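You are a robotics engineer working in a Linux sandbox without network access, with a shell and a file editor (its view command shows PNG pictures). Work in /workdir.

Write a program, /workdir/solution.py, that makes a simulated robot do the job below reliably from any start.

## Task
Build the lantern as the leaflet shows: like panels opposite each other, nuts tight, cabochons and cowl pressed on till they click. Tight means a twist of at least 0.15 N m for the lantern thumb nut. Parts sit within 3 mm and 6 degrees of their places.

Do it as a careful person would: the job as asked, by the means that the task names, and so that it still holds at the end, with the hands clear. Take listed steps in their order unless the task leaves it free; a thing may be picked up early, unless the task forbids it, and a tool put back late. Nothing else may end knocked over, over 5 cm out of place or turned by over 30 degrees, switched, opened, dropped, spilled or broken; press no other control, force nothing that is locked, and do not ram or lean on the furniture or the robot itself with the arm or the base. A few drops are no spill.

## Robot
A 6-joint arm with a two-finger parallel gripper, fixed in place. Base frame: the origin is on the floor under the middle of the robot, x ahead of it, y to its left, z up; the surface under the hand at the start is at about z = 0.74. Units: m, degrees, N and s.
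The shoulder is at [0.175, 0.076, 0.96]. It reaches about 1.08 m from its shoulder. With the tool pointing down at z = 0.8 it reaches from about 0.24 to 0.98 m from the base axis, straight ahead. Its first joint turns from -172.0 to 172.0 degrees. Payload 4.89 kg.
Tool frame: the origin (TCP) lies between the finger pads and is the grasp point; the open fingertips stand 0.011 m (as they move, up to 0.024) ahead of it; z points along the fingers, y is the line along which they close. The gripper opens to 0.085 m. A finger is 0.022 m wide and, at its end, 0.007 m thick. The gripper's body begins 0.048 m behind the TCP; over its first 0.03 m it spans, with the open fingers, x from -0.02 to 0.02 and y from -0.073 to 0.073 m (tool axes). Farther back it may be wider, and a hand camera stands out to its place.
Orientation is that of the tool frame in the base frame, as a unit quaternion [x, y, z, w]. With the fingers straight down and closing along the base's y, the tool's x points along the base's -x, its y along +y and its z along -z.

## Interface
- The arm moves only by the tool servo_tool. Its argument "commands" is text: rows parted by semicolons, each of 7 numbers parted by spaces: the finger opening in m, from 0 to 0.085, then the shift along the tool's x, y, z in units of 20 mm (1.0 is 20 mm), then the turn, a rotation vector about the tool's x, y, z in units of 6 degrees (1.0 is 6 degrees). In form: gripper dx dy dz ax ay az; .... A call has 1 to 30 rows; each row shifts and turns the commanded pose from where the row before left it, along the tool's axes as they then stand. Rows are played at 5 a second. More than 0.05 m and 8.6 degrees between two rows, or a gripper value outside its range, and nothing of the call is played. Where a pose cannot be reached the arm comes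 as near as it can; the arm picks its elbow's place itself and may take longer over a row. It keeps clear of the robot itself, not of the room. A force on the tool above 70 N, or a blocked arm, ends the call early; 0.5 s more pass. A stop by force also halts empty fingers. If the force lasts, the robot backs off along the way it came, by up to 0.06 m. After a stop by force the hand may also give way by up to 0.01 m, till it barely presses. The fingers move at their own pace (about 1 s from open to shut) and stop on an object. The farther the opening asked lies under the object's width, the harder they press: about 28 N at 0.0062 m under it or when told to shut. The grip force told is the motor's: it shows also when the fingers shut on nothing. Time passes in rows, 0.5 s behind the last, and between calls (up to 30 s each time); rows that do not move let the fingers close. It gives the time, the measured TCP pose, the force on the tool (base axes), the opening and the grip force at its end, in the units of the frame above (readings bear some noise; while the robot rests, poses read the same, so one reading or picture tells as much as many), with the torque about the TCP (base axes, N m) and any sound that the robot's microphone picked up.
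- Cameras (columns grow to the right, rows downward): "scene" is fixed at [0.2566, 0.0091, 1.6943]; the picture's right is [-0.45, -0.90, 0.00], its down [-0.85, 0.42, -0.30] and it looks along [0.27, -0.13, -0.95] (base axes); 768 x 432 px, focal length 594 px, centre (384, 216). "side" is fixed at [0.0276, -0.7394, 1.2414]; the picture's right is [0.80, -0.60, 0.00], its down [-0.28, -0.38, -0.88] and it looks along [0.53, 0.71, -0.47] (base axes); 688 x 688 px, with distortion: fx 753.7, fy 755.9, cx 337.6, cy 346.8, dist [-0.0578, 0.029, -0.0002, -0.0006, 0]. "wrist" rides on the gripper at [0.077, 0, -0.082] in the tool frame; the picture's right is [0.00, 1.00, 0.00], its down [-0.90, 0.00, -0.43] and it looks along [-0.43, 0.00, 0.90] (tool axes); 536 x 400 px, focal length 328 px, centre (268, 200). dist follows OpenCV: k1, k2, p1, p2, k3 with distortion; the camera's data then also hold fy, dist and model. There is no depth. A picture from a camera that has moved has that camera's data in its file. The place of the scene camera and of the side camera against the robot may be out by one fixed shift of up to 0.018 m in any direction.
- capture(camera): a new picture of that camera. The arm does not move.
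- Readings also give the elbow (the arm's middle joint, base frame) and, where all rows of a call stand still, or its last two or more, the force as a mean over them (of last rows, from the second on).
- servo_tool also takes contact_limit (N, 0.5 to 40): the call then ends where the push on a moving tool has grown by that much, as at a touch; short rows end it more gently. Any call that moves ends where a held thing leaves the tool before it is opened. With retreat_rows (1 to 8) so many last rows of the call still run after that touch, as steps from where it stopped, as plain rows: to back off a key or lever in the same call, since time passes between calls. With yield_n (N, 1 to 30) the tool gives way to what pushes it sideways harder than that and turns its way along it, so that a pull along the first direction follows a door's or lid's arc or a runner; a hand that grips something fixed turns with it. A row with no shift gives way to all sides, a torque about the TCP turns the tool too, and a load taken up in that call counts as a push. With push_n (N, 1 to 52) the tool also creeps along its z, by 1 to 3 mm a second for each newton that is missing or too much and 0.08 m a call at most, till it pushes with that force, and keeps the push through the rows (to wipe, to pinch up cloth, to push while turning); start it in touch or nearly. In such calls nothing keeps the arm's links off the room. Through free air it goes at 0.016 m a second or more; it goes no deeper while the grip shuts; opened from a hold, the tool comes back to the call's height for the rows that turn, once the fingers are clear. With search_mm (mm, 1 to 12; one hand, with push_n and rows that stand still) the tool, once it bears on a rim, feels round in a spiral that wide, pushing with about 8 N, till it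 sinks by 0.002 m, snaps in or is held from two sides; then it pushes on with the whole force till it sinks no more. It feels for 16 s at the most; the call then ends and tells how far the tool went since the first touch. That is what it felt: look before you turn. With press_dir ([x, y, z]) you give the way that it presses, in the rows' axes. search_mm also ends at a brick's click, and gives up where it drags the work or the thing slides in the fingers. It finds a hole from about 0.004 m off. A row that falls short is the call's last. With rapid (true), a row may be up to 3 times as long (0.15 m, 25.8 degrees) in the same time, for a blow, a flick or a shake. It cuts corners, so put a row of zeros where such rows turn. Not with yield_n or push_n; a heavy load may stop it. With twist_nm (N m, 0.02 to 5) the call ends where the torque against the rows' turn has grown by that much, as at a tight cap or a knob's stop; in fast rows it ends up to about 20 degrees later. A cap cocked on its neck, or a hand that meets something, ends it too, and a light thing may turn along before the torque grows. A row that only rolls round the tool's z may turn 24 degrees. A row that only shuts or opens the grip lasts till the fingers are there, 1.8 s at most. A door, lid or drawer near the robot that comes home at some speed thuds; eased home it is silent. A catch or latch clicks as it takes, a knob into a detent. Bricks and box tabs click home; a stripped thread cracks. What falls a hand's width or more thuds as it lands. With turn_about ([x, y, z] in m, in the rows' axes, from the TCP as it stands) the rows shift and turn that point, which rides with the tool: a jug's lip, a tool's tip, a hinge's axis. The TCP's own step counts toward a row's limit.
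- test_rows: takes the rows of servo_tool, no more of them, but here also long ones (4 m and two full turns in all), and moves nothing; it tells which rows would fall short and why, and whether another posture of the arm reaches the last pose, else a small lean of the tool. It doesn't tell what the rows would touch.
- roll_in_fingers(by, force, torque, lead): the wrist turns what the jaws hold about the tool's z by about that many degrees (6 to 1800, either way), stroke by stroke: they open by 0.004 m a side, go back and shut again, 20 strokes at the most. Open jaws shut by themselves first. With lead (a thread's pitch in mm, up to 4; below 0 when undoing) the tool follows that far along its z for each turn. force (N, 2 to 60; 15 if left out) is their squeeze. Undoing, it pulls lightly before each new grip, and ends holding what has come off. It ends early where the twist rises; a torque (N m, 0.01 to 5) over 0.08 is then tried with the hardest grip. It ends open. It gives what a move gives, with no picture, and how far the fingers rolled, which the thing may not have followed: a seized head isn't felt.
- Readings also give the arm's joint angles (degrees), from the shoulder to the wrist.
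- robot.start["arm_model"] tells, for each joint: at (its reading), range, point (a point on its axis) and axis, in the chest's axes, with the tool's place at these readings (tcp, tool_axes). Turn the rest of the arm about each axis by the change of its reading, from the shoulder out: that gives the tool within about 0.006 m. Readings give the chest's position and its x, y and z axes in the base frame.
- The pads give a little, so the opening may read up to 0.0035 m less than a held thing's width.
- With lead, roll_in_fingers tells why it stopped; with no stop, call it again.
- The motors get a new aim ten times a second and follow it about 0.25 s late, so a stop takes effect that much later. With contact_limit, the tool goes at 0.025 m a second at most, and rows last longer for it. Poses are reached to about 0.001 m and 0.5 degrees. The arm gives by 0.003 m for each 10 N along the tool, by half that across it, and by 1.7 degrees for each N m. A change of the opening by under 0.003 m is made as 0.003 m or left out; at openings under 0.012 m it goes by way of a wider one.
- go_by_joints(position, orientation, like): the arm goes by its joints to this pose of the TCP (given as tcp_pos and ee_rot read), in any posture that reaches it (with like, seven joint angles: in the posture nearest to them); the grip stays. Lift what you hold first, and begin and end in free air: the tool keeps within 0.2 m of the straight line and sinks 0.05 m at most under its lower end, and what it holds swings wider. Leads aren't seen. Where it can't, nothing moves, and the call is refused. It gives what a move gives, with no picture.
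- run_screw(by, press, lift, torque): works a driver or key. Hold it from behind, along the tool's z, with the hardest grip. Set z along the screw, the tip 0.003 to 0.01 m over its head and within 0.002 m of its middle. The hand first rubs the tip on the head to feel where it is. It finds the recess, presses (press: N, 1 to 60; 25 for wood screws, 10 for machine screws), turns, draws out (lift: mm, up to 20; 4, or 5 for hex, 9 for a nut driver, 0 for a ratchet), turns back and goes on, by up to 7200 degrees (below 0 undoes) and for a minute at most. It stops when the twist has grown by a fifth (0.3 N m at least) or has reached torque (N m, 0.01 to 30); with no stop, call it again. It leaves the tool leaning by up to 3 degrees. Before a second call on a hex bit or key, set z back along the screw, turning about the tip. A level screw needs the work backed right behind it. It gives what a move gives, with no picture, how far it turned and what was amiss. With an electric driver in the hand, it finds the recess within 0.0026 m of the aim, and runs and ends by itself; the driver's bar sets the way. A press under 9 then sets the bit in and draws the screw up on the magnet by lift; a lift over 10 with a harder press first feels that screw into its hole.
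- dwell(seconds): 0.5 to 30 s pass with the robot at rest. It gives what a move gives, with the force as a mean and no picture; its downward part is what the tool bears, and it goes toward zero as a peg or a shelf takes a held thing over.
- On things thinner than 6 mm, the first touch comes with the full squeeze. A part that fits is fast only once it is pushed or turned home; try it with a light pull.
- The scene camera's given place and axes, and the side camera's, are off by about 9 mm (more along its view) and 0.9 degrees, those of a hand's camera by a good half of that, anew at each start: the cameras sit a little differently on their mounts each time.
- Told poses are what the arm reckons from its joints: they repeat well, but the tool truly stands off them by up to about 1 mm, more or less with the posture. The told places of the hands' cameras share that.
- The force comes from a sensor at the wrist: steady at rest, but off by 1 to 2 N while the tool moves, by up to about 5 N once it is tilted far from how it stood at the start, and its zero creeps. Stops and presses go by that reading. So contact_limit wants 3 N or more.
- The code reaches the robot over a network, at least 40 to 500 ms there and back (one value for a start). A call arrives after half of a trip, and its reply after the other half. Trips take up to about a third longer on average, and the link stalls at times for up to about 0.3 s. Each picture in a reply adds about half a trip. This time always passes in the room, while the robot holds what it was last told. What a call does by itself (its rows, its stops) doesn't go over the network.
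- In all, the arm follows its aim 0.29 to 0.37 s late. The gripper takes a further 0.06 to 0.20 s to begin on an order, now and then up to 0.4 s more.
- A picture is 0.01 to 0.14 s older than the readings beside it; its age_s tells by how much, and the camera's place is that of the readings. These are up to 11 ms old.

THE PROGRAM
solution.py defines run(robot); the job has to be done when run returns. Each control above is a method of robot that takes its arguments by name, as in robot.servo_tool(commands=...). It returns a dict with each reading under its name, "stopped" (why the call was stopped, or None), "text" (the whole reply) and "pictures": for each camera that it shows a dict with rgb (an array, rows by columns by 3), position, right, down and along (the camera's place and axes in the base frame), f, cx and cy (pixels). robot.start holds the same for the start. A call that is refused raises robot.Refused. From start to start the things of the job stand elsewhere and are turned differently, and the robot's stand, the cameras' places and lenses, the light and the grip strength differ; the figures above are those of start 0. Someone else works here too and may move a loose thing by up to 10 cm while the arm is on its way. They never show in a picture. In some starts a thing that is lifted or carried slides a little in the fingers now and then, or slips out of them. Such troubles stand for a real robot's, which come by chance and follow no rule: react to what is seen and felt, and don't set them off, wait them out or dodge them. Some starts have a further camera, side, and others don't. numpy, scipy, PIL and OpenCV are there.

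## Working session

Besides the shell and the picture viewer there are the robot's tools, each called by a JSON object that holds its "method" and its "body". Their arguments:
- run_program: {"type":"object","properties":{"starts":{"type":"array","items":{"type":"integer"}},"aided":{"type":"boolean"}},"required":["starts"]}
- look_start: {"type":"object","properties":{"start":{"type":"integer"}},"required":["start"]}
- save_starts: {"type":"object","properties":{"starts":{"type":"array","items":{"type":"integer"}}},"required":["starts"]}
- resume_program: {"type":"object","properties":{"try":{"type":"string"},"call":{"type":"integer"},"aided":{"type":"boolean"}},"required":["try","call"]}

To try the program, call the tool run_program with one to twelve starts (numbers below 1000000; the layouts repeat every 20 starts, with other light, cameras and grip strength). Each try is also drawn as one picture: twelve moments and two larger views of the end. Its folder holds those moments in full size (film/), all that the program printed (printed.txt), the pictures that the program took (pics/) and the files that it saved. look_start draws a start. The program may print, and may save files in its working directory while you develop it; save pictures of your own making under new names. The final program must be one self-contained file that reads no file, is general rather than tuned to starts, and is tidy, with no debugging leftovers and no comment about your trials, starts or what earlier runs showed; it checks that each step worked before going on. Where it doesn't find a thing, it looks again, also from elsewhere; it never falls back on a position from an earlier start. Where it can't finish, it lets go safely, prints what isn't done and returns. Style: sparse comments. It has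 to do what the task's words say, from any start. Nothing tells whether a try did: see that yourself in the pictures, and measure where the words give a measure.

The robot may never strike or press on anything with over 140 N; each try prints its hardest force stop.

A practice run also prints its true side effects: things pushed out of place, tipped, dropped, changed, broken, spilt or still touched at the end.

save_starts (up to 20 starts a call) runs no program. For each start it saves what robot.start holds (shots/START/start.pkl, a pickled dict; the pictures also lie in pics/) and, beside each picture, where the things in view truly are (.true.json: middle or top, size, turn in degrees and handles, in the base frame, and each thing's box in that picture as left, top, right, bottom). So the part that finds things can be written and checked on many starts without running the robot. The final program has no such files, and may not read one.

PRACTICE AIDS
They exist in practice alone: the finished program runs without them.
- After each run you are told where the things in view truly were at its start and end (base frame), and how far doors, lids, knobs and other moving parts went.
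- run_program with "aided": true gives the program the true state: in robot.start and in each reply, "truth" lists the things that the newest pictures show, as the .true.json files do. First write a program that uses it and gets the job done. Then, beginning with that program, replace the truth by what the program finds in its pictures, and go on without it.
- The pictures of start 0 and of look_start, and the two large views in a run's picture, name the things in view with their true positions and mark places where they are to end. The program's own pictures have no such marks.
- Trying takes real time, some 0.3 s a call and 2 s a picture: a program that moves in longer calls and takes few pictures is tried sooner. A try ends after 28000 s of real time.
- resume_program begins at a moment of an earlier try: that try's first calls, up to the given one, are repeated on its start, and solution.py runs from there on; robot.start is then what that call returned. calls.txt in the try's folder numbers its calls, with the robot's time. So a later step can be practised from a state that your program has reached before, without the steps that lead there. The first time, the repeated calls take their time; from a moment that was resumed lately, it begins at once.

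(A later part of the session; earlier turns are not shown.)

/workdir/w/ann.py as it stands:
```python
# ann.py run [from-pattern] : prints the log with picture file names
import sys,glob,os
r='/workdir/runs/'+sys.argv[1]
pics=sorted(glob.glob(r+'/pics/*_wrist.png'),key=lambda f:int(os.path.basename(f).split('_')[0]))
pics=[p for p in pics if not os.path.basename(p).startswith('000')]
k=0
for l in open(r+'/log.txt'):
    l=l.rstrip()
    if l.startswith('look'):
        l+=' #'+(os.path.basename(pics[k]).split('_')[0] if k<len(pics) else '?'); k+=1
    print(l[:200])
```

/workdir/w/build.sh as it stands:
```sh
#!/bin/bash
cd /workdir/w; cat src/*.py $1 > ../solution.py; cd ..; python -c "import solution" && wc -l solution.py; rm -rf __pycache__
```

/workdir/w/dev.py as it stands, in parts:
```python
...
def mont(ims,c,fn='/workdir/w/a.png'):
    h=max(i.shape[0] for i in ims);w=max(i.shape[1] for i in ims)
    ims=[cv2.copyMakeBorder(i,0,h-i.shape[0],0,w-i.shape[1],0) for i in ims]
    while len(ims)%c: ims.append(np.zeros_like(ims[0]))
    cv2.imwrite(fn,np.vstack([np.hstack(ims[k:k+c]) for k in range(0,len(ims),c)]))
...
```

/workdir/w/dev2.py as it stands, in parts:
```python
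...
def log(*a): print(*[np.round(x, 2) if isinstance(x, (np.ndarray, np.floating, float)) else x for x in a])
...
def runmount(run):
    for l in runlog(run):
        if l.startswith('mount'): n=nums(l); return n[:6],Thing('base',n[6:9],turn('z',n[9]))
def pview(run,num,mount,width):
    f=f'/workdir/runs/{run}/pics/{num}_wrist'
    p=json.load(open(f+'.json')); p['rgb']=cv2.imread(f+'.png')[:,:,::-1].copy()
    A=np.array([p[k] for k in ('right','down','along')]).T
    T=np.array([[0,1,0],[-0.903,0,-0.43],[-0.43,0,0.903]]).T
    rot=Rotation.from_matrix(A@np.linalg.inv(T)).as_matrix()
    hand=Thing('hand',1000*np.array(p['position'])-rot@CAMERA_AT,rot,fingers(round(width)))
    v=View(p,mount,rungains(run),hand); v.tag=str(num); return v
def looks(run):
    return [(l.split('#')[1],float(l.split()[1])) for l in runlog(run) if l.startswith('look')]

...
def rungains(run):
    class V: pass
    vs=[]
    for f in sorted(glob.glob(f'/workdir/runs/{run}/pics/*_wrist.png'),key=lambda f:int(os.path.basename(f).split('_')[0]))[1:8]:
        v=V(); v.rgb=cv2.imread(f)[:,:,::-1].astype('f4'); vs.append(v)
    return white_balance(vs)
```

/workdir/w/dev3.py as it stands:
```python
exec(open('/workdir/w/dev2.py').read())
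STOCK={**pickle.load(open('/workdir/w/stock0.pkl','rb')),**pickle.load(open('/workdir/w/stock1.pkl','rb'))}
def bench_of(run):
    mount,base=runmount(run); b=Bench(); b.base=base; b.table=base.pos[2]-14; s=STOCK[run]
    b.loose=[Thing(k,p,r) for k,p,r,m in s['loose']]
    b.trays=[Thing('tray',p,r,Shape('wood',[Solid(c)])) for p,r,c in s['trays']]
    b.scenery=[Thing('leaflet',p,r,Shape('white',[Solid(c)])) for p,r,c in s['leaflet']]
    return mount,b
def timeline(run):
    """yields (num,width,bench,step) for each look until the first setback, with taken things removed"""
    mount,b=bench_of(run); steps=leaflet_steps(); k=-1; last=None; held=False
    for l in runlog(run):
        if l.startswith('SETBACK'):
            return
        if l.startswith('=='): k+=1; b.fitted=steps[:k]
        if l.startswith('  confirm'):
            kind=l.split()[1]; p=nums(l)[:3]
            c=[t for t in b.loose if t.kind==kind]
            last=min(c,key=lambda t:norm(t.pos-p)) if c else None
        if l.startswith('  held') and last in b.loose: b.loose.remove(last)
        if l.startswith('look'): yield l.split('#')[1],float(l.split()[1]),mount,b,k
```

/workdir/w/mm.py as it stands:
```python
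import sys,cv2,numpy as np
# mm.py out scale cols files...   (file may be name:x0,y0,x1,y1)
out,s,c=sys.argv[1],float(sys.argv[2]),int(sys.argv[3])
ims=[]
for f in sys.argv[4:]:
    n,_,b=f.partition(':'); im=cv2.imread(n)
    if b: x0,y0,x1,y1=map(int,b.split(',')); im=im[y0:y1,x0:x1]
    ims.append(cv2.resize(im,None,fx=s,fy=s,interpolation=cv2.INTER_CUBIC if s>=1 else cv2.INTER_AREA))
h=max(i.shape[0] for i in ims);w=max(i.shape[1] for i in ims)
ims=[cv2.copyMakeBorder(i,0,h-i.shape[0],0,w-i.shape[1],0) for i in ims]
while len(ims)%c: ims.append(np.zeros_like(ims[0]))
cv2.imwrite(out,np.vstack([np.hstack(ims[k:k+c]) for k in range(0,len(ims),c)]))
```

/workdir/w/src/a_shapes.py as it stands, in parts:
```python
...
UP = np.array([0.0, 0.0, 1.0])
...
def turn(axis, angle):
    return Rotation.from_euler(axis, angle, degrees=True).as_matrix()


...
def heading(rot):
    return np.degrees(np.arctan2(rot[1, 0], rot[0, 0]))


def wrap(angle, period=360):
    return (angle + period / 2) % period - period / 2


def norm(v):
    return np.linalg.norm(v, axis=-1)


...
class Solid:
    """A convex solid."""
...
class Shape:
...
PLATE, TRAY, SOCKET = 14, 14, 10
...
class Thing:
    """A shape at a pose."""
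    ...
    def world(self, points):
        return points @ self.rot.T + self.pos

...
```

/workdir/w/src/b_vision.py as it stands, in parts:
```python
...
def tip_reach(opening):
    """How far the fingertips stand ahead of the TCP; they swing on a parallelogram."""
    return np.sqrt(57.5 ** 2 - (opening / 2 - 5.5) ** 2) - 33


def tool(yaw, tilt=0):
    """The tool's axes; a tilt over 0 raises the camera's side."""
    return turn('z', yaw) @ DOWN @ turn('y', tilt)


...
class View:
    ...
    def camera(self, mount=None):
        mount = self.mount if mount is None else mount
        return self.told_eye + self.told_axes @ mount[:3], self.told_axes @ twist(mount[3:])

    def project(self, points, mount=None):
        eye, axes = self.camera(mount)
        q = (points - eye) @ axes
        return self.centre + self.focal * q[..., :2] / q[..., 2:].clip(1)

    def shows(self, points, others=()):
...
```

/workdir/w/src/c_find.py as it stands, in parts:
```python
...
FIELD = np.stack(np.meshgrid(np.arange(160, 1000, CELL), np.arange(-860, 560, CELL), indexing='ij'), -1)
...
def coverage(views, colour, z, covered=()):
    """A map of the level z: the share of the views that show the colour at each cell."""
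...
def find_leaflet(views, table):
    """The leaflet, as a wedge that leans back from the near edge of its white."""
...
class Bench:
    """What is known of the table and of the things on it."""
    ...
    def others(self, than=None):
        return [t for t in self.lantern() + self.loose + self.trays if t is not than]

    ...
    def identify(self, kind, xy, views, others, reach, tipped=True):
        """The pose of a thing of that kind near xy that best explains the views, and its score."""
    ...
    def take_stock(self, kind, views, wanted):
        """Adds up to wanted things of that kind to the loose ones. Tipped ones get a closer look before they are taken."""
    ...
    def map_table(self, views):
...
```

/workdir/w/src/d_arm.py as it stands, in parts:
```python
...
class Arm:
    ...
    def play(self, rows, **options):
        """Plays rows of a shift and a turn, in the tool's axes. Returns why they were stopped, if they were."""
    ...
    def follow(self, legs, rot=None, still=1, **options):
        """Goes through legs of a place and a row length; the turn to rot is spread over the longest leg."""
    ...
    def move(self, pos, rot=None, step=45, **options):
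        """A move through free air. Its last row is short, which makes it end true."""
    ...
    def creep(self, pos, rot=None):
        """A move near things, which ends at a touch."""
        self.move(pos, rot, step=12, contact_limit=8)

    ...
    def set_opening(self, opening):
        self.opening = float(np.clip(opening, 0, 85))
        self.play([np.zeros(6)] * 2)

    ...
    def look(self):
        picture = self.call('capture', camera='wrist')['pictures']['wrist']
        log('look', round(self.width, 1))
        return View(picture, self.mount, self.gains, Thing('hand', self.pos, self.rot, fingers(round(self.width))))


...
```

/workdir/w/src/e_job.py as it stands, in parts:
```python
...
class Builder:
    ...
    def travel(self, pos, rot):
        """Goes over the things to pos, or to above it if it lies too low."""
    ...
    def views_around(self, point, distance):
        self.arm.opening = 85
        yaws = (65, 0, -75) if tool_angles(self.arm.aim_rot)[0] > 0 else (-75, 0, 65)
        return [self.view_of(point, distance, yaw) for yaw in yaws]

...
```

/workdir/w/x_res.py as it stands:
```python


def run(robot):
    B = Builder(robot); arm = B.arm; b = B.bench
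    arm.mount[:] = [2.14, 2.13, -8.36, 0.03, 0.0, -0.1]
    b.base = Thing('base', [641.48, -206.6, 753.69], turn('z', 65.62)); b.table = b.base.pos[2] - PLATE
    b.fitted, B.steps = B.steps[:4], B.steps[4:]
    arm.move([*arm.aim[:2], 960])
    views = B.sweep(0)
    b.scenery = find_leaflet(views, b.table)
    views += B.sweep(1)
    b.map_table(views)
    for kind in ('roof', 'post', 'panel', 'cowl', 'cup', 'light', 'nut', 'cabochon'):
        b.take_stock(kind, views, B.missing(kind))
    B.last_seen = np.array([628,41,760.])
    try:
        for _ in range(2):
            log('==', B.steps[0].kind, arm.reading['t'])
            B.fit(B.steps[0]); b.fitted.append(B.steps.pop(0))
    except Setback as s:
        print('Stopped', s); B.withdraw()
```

View /workdir/w/a.png

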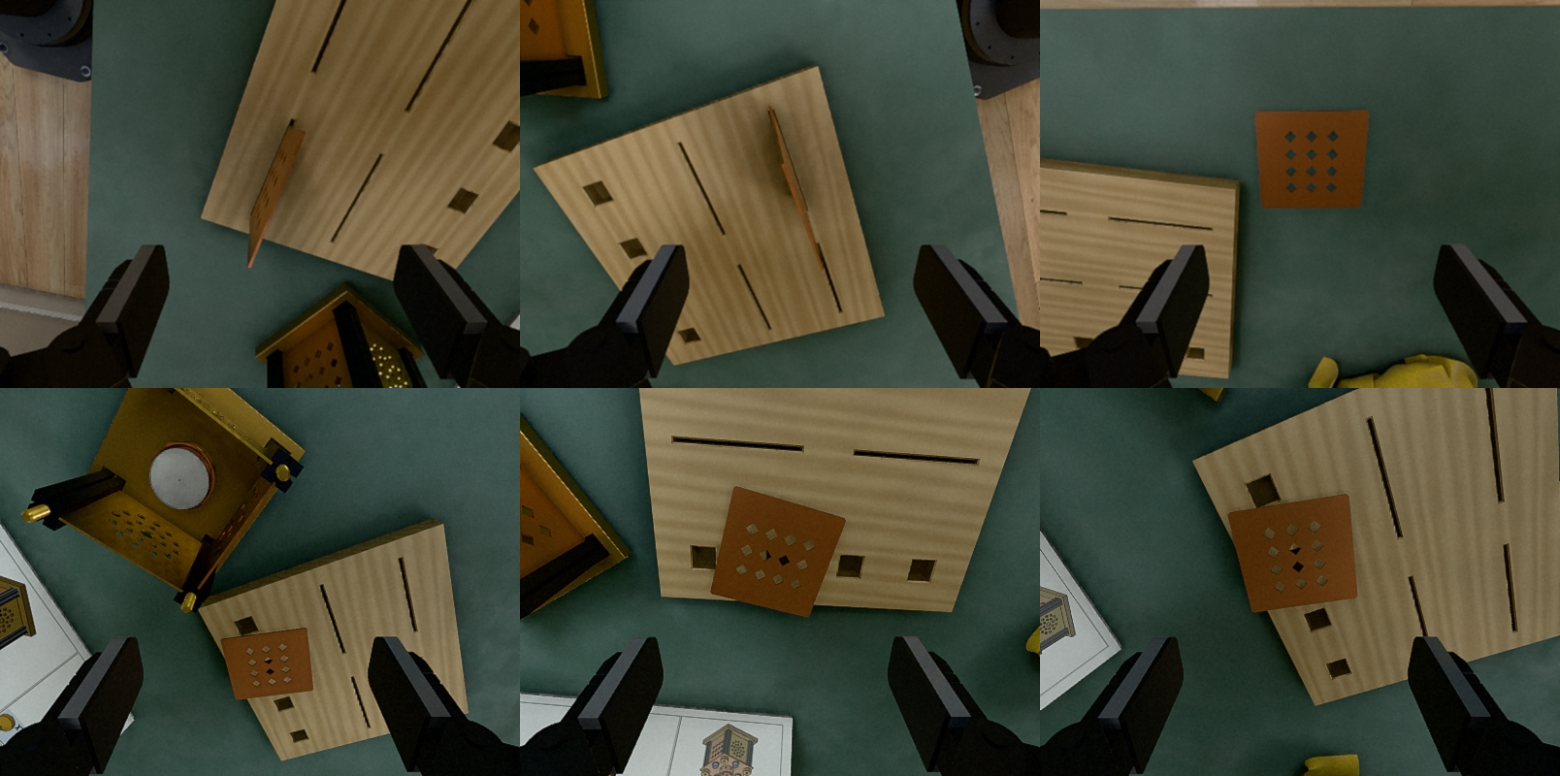

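View /workdir/start0/pics/000_side.png

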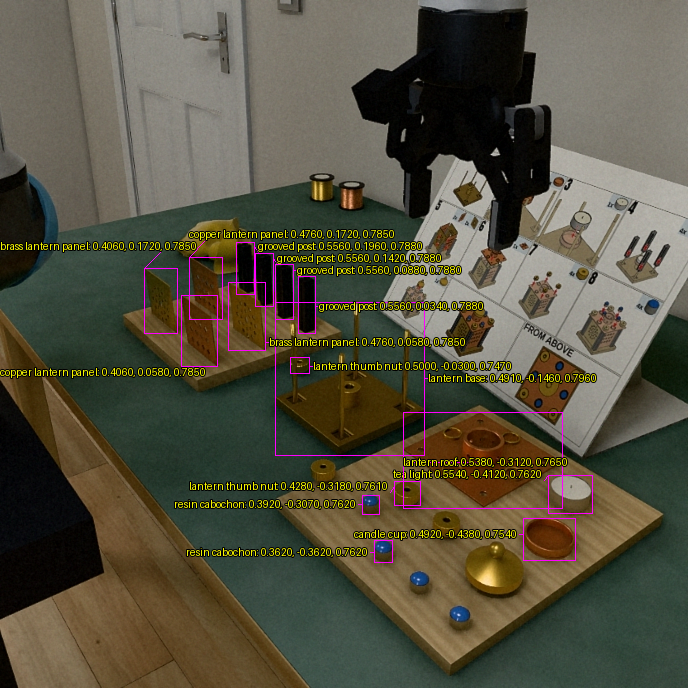

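```bash
cd /workdir/w; sed -n 320,333p /workdir/runs/019_start28/calls.txt | cut -c1-140; python ann.py 019_start28 | grep mount; cat > mkx.py <<'E'
# mkx.py RUN NFIT file: dev harness with mount, base and gains set; the body comes from file
import sys,re,pickle
exec(open('/workdir/w/dev2.py').read())
run,nfit=sys.argv[1],int(sys.argv[2]); body=open(sys.argv[3]).read()
mount,base=runmount(run); b=Bench(); b.base=base; b.table=base.pos[2]-14
vs=[pview(run,n,mount,w) for n,w in looks(run)[:12]]
b.scenery=find_leaflet(vs,b.table); b.map_table(vs)
import io,contextlib
with contextlib.redirect_stdout(io.StringIO()): b.take_stock('panel',vs,4)
T=lambda t:f"Thing({t.kind!r}, {t.pos.tolist()}, np.array({t.rot.tolist()}), Shape({t.shape.colour!r}, [Solid({t.shape.corners.tolist()})]))"
import zlib,base64
room=base64.b64encode(zlib.compress(b.elbow_room.clip(0,255).astype('u1').tobytes())).decode()
open('x_res.py','w').write(f'''

def run(robot):
    import zlib, base64
    B = Builder(robot); arm = B.arm; b = B.bench
    arm.mount[:] = {mount.tolist()}; arm.gains[:] = {rungains(run).tolist()}
    b.base = Thing('base', {base.pos.tolist()}, turn('z', {heading(base.rot)})); b.table = b.base.pos[2] - PLATE
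    b.fitted, B.steps = B.steps[:{nfit}], B.steps[{nfit}:]
    b.scenery = [{', '.join(map(T,b.scenery))}]
    b.trays = [{', '.join(map(T,b.trays))}]
    b.elbow_room = np.frombuffer(zlib.decompress(base64.b64decode({room!r})), 'u1').reshape(FIELD.shape[:2]).astype(float)
    homes = [{', '.join(f"Thing('panel', {t.pos.tolist()}, turn('z', {heading(t.rot)}))" for t in b.loose)}]
'''+''.join('    '+l+'\n' for l in body.splitlines()))
E
cat > e1.py <<'E'
views = B.views_around(np.array([545., 153, 741]), 200)
p, good = b.identify('panel', np.array([545., 153]), views, b.others(), 8)
log('panel', p.middle, p.rot, good)
yaw = wrap(heading(p.rot) + 90, 180)
rot = tool(yaw)
arm.opening = 85
pos = p.middle + (tip_reach(85) + 0) * UP
B.travel(pos, rot); arm.creep(pos + 12 * UP, rot); arm.look()
log(arm.follow([(pos - 6 * UP, 1)], contact_limit=4), arm.pos - pos, arm.force, arm.width)
arm.play([np.zeros(6)] * 3); log(arm.pos - pos, arm.force)
arm.set_opening(70); log('shut', arm.width, arm.pos - pos, arm.force, arm.reading['grasp_force']); arm.look()
log(arm.follow([(arm.aim + 10 * UP, 1)]), arm.width, arm.force)
log(arm.follow([(arm.aim + 30 * UP, 4)]), arm.width, arm.force); arm.look()
E
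python mkx.py 019_start28 9 e1.py; ./build.sh x_res.py
```

```text
320 780.9 s servo_tool
321 781.1 s capture
322 784.0 s servo_tool
323 784.2 s capture
324 787.4 s servo_tool
325 787.6 s capture
326 804.4 s servo_tool
327 806.5 s servo_tool
328 807.9 s servo_tool
329 808.1 s capture
330 811.3 s servo_tool
331 811.6 s capture
332 814.4 s servo_tool
333 814.6 s capture
mount [-6.75  3.77 -2.6   0.08 -0.6   0.18] [ 703.76 -262.18  754.45] 61.19
1588 solution.py
```

{"method": "resume_program", "body": {"try": "019_start28", "call": 230}}

```text
start 28: the program ran to its end; ended at 525 s after 16 calls; force stops 0; side effects: none; picture: runs/020_start28/film.png
truly, at the start (base frame, m): lantern base middle [0.704, -0.262, 0.796], turned -119.0 degrees; grooved post middle [0.745, 0.04, 0.788], turned -96.0 degrees; grooved post middle [0.739, -0.014, 0.788], turned -96.0 degrees; grooved post middle [0.733, -0.068, 0.788], turned -96.0 degrees; grooved post middle [0.727, -0.121, 0.788], turned -96.0 degrees; brass lantern panel middle [0.593, 0.032, 0.785], turned -96.0 degrees; brass lantern panel middle [0.65, -0.089, 0.785], turned -96.0 degrees; copper lantern panel middle [0.58, -0.081, 0.785], turned -96.0 degrees; copper lantern panel middle [0.663, 0.025, 0.785], turned -96.0 degrees; candle cup middle [0.69, -0.586, 0.754], turned -89.0 degrees; tea light middle [0.768, -0.585, 0.762], turned -89.0 degrees; lantern roof middle [0.735, -0.46, 0.765], turned -89.0 degrees; lantern thumb nut middle [0.624, -0.413, 0.761], turned -89.0 degrees; resin cabochon middle [0.583, -0.484, 0.762], turned -11.0 degrees; lantern thumb nut middle [0.625, -0.467, 0.761], turned -89.0 degrees; resin cabochon middle [0.572, -0.526, 0.762], turned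 71.0 degrees
truly, at the end (base frame, m): lantern base middle [0.704, -0.262, 0.796], turned -119.0 degrees; grooved post middle [0.765, -0.245, 0.794], turned -118.0 degrees; grooved post middle [0.722, -0.324, 0.794], turned -119.0 degrees; grooved post middle [0.643, -0.28, 0.794], turned -119.0 degrees; grooved post middle [0.686, -0.201, 0.794], turned -119.0 degrees; brass lantern panel middle [0.683, -0.302, 0.795], turned -29.0 degrees; brass lantern panel middle [0.726, -0.223, 0.795], turned -29.0 degrees; copper lantern panel middle [0.58, -0.079, 0.792], turned -97.0 degrees; copper lantern panel middle [0.662, 0.025, 0.785], turned -96.0 degrees; candle cup middle [0.704, -0.262, 0.776], turned -88.0 degrees; tea light middle [0.705, -0.262, 0.786], turned -107.0 degrees; lantern roof middle [0.735, -0.46, 0.765], turned -89.0 degrees; lantern thumb nut middle [0.624, -0.413, 0.761], turned -89.0 degrees; resin cabochon middle [0.583, -0.484, 0.762], turned -11.0 degrees; lantern thumb nut middle [0.625, -0.467, 0.761], turned -89.0 degrees; resin cabochon middle [0.572, -0.526, 0.762], turned 71.0 degrees
```

```bash
awk '$2>630 && $2<660' /workdir/runs/019_start28/calls.txt | cut -c1-60; echo; awk '$2>385 && $2<425' /workdir/runs/019_start46/calls.txt | cut -c1-60; echo;  awk '$2>540 && $2<552' /workdir/runs/019_start28/calls.txt | cut -c1-60
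```

```text
280 646.1 s servo_tool
281 646.3 s capture
282 649.5 s servo_tool
283 649.7 s capture
284 652.5 s servo_tool
285 652.7 s capture

208 385.3 s servo_tool
209 386.9 s servo_tool
210 388.0 s servo_tool
211 389.8 s servo_tool
212 391.3 s servo_tool
213 391.4 s capture
214 394.1 s servo_tool
215 394.1 s capture
216 397.1 s servo_tool
217 397.1 s capture
218 415.4 s servo_tool
219 415.5 s capture
220 418.4 s servo_tool
221 418.4 s capture
222 421.0 s servo_tool
223 421.0 s capture

250 540.1 s servo_tool
251 541.5 s servo_tool
252 543.4 s servo_tool
253 544.8 s servo_tool
254 546.5 s servo_tool
255 546.7 s capture
256 549.5 s servo_tool
257 549.7 s capture
```

{"method": "resume_program", "body": {"try": "019_start28", "call": 285}}

```text
start 28: the program ran to its end; ended at 696 s after 16 calls; force stops 0; side effects: none; picture: runs/021_start28/film.png
truly, at the start (base frame, m): lantern base middle [0.704, -0.262, 0.796], turned -119.0 degrees; grooved post middle [0.745, 0.04, 0.788], turned -96.0 degrees; grooved post middle [0.739, -0.014, 0.788], turned -96.0 degrees; grooved post middle [0.733, -0.068, 0.788], turned -96.0 degrees; grooved post middle [0.727, -0.121, 0.788], turned -96.0 degrees; brass lantern panel middle [0.593, 0.032, 0.785], turned -96.0 degrees; brass lantern panel middle [0.65, -0.089, 0.785], turned -96.0 degrees; copper lantern panel middle [0.58, -0.081, 0.785], turned -96.0 degrees; copper lantern panel middle [0.663, 0.025, 0.785], turned -96.0 degrees; candle cup middle [0.69, -0.586, 0.754], turned -89.0 degrees; tea light middle [0.768, -0.585, 0.762], turned -89.0 degrees; lantern roof middle [0.735, -0.46, 0.765], turned -89.0 degrees; lantern thumb nut middle [0.624, -0.413, 0.761], turned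 -89.0 degrees; resin cabochon middle [0.583, -0.484, 0.762], turned -11.0 degrees; lantern thumb nut middle [0.625, -0.467, 0.761], turned -89.0 degrees; resin cabochon middle [0.572, -0.526, 0.762], turned 71.0 degrees
truly, at the end (base frame, m): lantern base middle [0.704, -0.262, 0.796], turned -119.0 degrees; grooved post middle [0.765, -0.245, 0.794], turned -118.0 degrees; grooved post middle [0.722, -0.324, 0.794], turned -119.0 degrees; grooved post middle [0.643, -0.28, 0.794], turned -119.0 degrees; grooved post middle [0.686, -0.201, 0.794], turned -119.0 degrees; brass lantern panel middle [0.683, -0.302, 0.795], turned -29.0 degrees; brass lantern panel middle [0.726, -0.223, 0.795], turned -29.0 degrees; copper lantern panel middle [0.547, 0.153, 0.741], turned -180.0 degrees; copper lantern panel middle [0.665, -0.241, 0.795], turned -119.0 degrees; candle cup middle [0.704, -0.262, 0.776], turned -88.0 degrees; tea light middle [0.705, -0.262, 0.786], turned -107.0 degrees; lantern roof middle [0.735, -0.46, 0.765], turned -89.0 degrees; lantern thumb nut middle [0.624, -0.413, 0.761], turned -89.0 degrees; resin cabochon middle [0.583, -0.484, 0.762], turned -11.0 degrees; lantern thumb nut middle [0.625, -0.467, 0.761], turned -89.0 degrees; resin cabochon middle [0.572, -0.526, 0.762], turned 71.0 degrees
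```

```bash
cd /workdir/w; cat /workdir/runs/021_start28/log.txt; R=/workdir/runs/021_start28/pics; python mm.py a.png 0.97 3 $(ls $R/*_wrist.png | tail -3)
```

```text
look 85.2
look 85.2
look 85.2
panel [545.59 153.13 742.05] [[-1.  0. -0.]
 [-0.  0.  1.]
 [ 0.  1. -0.]] 0.85
look 85.2
stopped in row 16: the force on the tool changed by as much as was asked; the commanded pose now lies on the row's line, as far along as the tool got [ 0.41 -0.03 -2.26] [-0.2  0.6  0.5] 85.2
[ 0.41  0.07 -2.26] [-0.3  0.6  0.2]
shut 68.4 [ 1.11 -0.03  4.44] [-1.5  1.  17.7] 6.6
look 68.4
stopped in row 11: the held thing left the tool; the commanded pose is now the measured one 70.0 [-0.1  0.7 -0.9]
None 70.0 [-0.7  0.7 -0.9]
look 70.0
```

View /workdir/w/a.png

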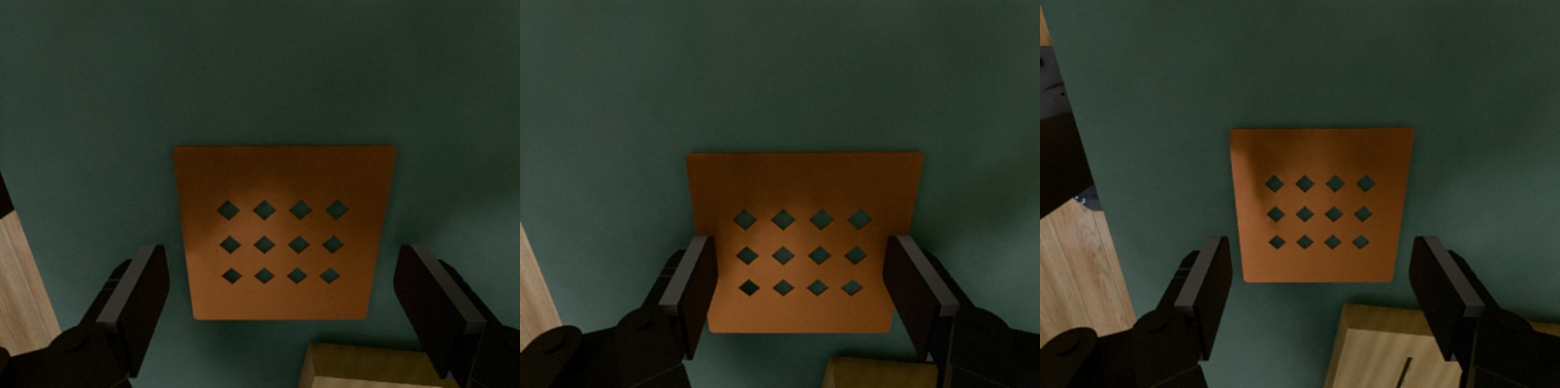

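```bash
cd /workdir/w; cat > e1.py <<'E'
views = B.views_around(np.array([678., 73, 759]), 200)
p, good = b.identify('panel', np.array([678., 73]), views, b.others(), 8)
log('panel', p.middle, p.rot, good)
yaw = wrap(heading(p.rot) + 90, 180)
rot = tool(yaw)
arm.opening = 85
pos = p.middle + (tip_reach(79) - 4) * UP
B.travel(pos, rot); arm.creep(pos + 12 * UP, rot); arm.look()
log(arm.follow([(pos, 1)], contact_limit=4), arm.pos - pos, arm.force, arm.width)
arm.set_opening(71); log('shut', arm.width, arm.pos - pos, arm.force, arm.reading['grasp_force']); arm.look()
log(arm.follow([(arm.aim + 10 * UP, 1)]), arm.width, arm.force)
log(arm.follow([(arm.aim + 80 * UP, 8)]), arm.width, arm.force); arm.look()
arm.move(arm.aim, tool(yaw, 50)); log(arm.width); arm.look()
arm.move(arm.aim, tool(yaw, 0)); log(arm.width); arm.look()
arm.move(pos + 8 * UP, step=10); arm.follow([(pos, 1)], contact_limit=4); arm.set_opening(85); arm.move(pos + 80 * UP); arm.look()
E
python mkx.py 019_start46 9 e1.py; ./build.sh x_res.py
```

```text
1590 solution.py
```

{"method": "resume_program", "body": {"try": "019_start46", "call": 217}}

```text
start 46: the program ran to its end; ended at 448 s after 24 calls; force stops 0; side effects: none; picture: runs/022_start46/film.png
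truly, at the start (base frame, m): lantern base middle [0.657, -0.122, 0.796], turned 119.0 degrees; grooved post middle [0.689, 0.183, 0.788], turned -94.0 degrees; grooved post middle [0.686, 0.129, 0.788], turned -94.0 degrees; grooved post middle [0.682, 0.075, 0.788], turned -94.0 degrees; grooved post middle [0.679, 0.021, 0.788], turned -94.0 degrees; brass lantern panel middle [0.538, 0.168, 0.785], turned -94.0 degrees; brass lantern panel middle [0.601, 0.05, 0.785], turned -94.0 degrees; copper lantern panel middle [0.531, 0.054, 0.785], turned -94.0 degrees; copper lantern panel middle [0.608, 0.164, 0.785], turned -94.0 degrees; candle cup middle [0.642, -0.438, 0.754], turned -90.0 degrees; tea light middle [0.72, -0.438, 0.762], turned -90.0 degrees; lantern roof middle [0.688, -0.312, 0.765], turned -90.0 degrees; lantern thumb nut middle [0.578, -0.264, 0.761], turned -90.0 degrees; resin cabochon middle [0.512, -0.315, 0.762], turned -90.0 degrees; lantern thumb nut middle [0.52, -0.466, 0.761], turned 175.0 degrees; resin cabochon middle [0.512, -0.362, 0.762], turned -90.0 degrees
truly, at the end (base frame, m): lantern base middle [0.657, -0.122, 0.796], turned 119.0 degrees; grooved post middle [0.718, -0.139, 0.794], turned -61.0 degrees; grooved post middle [0.64, -0.183, 0.794], turned -61.0 degrees; grooved post middle [0.596, -0.104, 0.794], turned -59.0 degrees; grooved post middle [0.674, -0.06, 0.794], turned -61.0 degrees; brass lantern panel middle [0.617, -0.143, 0.795], turned -61.0 degrees; brass lantern panel middle [0.696, -0.099, 0.795], turned -61.0 degrees; copper lantern panel middle [0.634, -0.082, 0.795], turned -151.0 degrees; copper lantern panel middle [0.678, 0.073, 0.759], turned -106.0 degrees; candle cup middle [0.657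, -0.121, 0.776], turned -90.0 degrees; tea light middle [0.657, -0.121, 0.786], turned -92.0 degrees; lantern roof middle [0.688, -0.312, 0.765], turned -90.0 degrees; lantern thumb nut middle [0.578, -0.264, 0.761], turned -90.0 degrees; resin cabochon middle [0.512, -0.315, 0.762], turned -90.0 degrees; lantern thumb nut middle [0.52, -0.466, 0.761], turned 175.0 degrees; resin cabochon middle [0.512, -0.362, 0.762], turned -90.0 degrees
```

```bash
cd /workdir/w; cat /workdir/runs/022_start46/log.txt; R=/workdir/runs/022_start46/pics; python mm.py a.png 0.97 3 $(ls $R/*_wrist.png | tail -6)
```

```text
look 85.0
look 85.0
look 85.0
panel [677.96  72.68 759.24] [[ 0.28 -0.03  0.96]
 [ 0.96 -0.01 -0.28]
 [ 0.02  1.    0.02]] 0.81
look 85.0
None [ 0.44 -0.38  0.39] [ 0.1 -0.1  1.9] 85.0
shut 67.1 [1.44 0.02 7.59] [-1.2  0.4 16.7] 6.8
look 67.1
stopped in row 9: the held thing left the tool; the commanded pose is now the measured one 71.0 [-0.4 -0.2 -0.2]
None 71.0 [ 0.6  0.1 -0.5]
look 71.0
71.0
look 71.0
71.0
look 71.0
look 84.6
```

View /workdir/w/a.png

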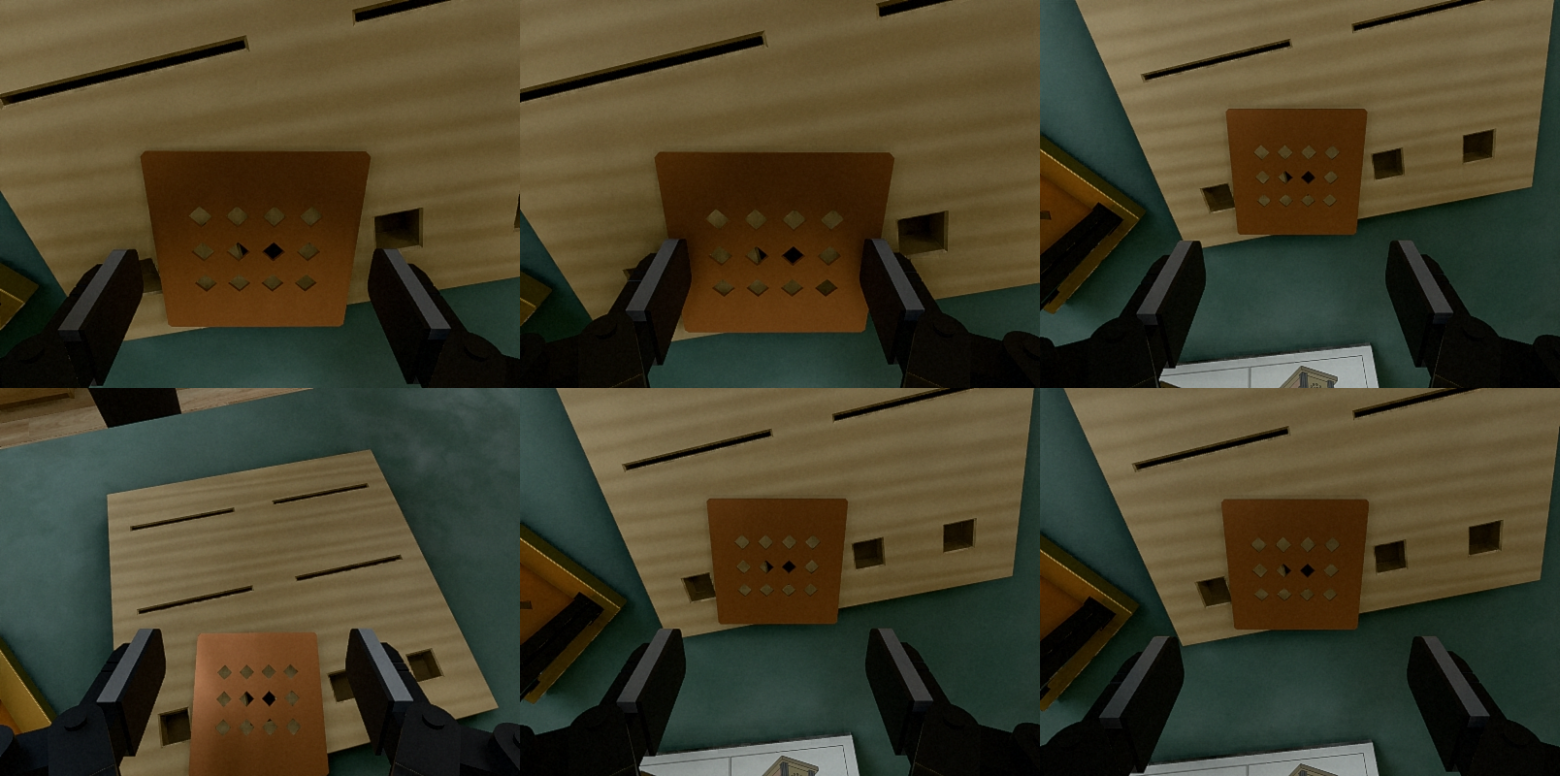

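```bash
cd /workdir/w; export OMP_NUM_THREADS=1; cat > t30.py <<'E'
exec(open('/workdir/w/dev3.py').read())
def log(*a): pass
def rect(v,p,s=4):
    X,Z=np.meshgrid(np.arange(-45,45,1/s),np.arange(88,-5,-1/s))
    uv=v.project(p.world(np.dstack([X,0*X,Z]))).astype('f4')
    im=cv2.remap(v.rgb,uv,None,cv2.INTER_CUBIC).clip(0,255); im=(255*(im/255)**.6).astype('u1')[:,:,::-1].copy()
    cv2.line(im,(0,int((88-41.5)*s)),(20,int((88-41.5)*s)),(255,255,255)); return im
ims=[]
run='019_start28'; mount,base=runmount(run); b=Bench(); b.base=base; b.table=base.pos[2]-14; L=dict(looks(run))
V=[pview(run,n,mount,L[n]) for n in ('324','326','328')]
p,_=b.identify('panel',np.array([545.,153]),V,[],8); print(p.pos,p.rot[:,2]); ims.append(rect(V[1],p))
for run in ('018_start40','018_start42'):
    mount,b=bench_of(run); V=[pview(run,n,mount,w) for n,w in looks(run)[:12]]
    for p in [t for t in b.loose if t.kind=='panel'][:4]:
        best=max(V,key=lambda v:v.shows(p.world(p.shape.inside),b.others(p)).mean()**4*abs((v.camera()[0]-p.middle)@p.rot[:,1])/norm(v.camera()[0]-p.middle)**3)
        ims.append(rect(best,p))
mont(ims[:8],4)
for run in sorted(STOCK):
    mount,b=bench_of(run); V=[pview(run,n,mount,w) for n,w in looks(run)[:12]]
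    g=coverage(V,'green',b.table)>.5
    xs=[(FIELD[g[:,j].argmax(),j]) for j in range(130,560,70) if g[:,j].any()]
    print(run,[int(x[0]) for x in xs],[(t.pos[:2].round(),np.ptp(t.shape.corners,axis=0).round()[:2]) for t in b.trays],b.scenery[0].pos[:2].round())
E
python t30.py | sed 's/array//g'
```

```text
[545.93 111.54 742.36] [-0.01  1.   -0.  ]
014_start0 [292, 294, 242, 244, 240, 264, 294] [(([ 470., -359.]), ([240., 282.])), (([478., 112.]), ([230., 224.]))] [ 664. -161.]
014_start15 [306, 294, 304, 294, 304, 304, 306] [(([ 517., -447.]), ([282., 239.])), (([530.,  14.]), ([231., 223.]))] [ 700. -276.]
014_start2 [298, 300, 300, 298, 292, 300, 300] [(([ 521., -359.]), ([280., 241.])), (([529., 113.]), ([230., 222.]))] [700. -87.]
015_start23 [392, 392, 392, 392, 392, 392, 392] [(([ 616., -474.]), ([240., 279.])), (([629.,   3.]), ([231., 222.]))] [ 803. -162.]
015_start24 [304, 302, 262, 244, 244, 244, 302] [(([ 472., -309.]), ([240., 282.])), (([500., 156.]), ([231., 222.]))] [671. -90.]
015_start25 [292, 292, 292, 292, 290, 294, 294] [(([ 522., -359.]), ([240., 278.])), (([530., 115.]), ([231., 222.]))] [726. -50.]
015_start26 [394, 394, 394, 392, 394, 394, 392] [(([ 619., -361.]), ([242., 281.])), (([608., 105.]), ([230., 224.]))] [ 833. -118.]
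015_start29 [292, 294, 294, 294, 290, 294, 294] [(([ 516., -305.]), ([280., 239.])), (([491., 171.]), ([231., 223.]))] [728. -67.]
015_start36 [344, 344, 344, 344, 344, 344, 344] [(([ 570., -460.]), ([241., 280.])), (([552.,  12.]), ([232., 222.]))] [ 776. -203.]
015_start37 [344, 344, 344, 344, 344, 344, 344] [(([ 569., -361.]), ([242., 280.])), (([569., 105.]), ([232., 223.]))] [783. -43.]
015_start38 [306, 306, 292, 292, 290, 296, 308] [(([ 517., -400.]), ([241., 280.])), (([519.,  59.]), ([223., 231.]))] [ 742. -188.]
018_start27 [442, 444, 444, 442, 442, 444, 444] [(([ 667., -458.]), ([240., 281.])), (([648.,  18.]), ([232., 222.]))] [ 870. -112.]
018_start28 [442, 442, 442, 444, 442, 444, 444] [(([ 666., -509.]), ([242., 282.])), (([657., -35.]), ([232., 223.]))] [ 860. -303.]
018_start30 [300, 300, 300, 294, 300, 302, 302] [(([ 521., -409.]), ([281., 241.])), (([521.,  70.]), ([232., 223.]))] [ 740. -106.]
018_start31 [302, 302, 244, 244, 248, 302, 302] [(([ 479., -359.]), ([240., 280.])), (([479., 113.]), ([231., 222.]))] [ 682. -239.]
018_start32 [300, 300, 242, 242, 240, 244, 298] [(([ 470., -360.]), ([240., 280.])), (([444., 110.]), ([232., 223.]))] [642. -57.]
018_start33 [344, 344, 344, 344, 344, 342, 344] [(([ 569., -516.]), ([282., 240.])), (([568., -31.]), ([231., 223.]))] [ 736. -299.]
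018_start34 [396, 396, 396, 396, 394, 394, 394] [(([ 617., -408.]), ([280., 241.])), (([641.,  58.]), ([232., 222.]))] [ 835. -106.]
018_start35 [294, 296, 296, 294, 296, 298, 300] [(([ 518., -447.]), ([283., 239.])), (([529.,  13.]), ([223., 230.]))] [ 699. -287.]
018_start39 [306, 304, 294, 292, 292, 292, 308] [(([ 517., -402.]), ([241., 281.])), (([523.,  60.]), ([231., 223.]))] [ 729. -240.]
018_start40 [300, 300, 244, 242, 240, 254, 302] [(([ 469., -359.]), ([240., 282.])), (([480., 114.]), ([232., 224.]))] [ 666. -163.]
018_start41 [344, 344, 344, 344, 344, 344, 344] [(([ 574., -454.]), ([281., 240.])), (([577.,  19.]), ([232., 224.]))] [ 767. -184.]
018_start42 [302, 302, 292, 300, 292, 300, 300] [(([ 519., -358.]), ([240., 280.])), (([530., 113.]), ([232., 223.]))] [702. -87.]
```

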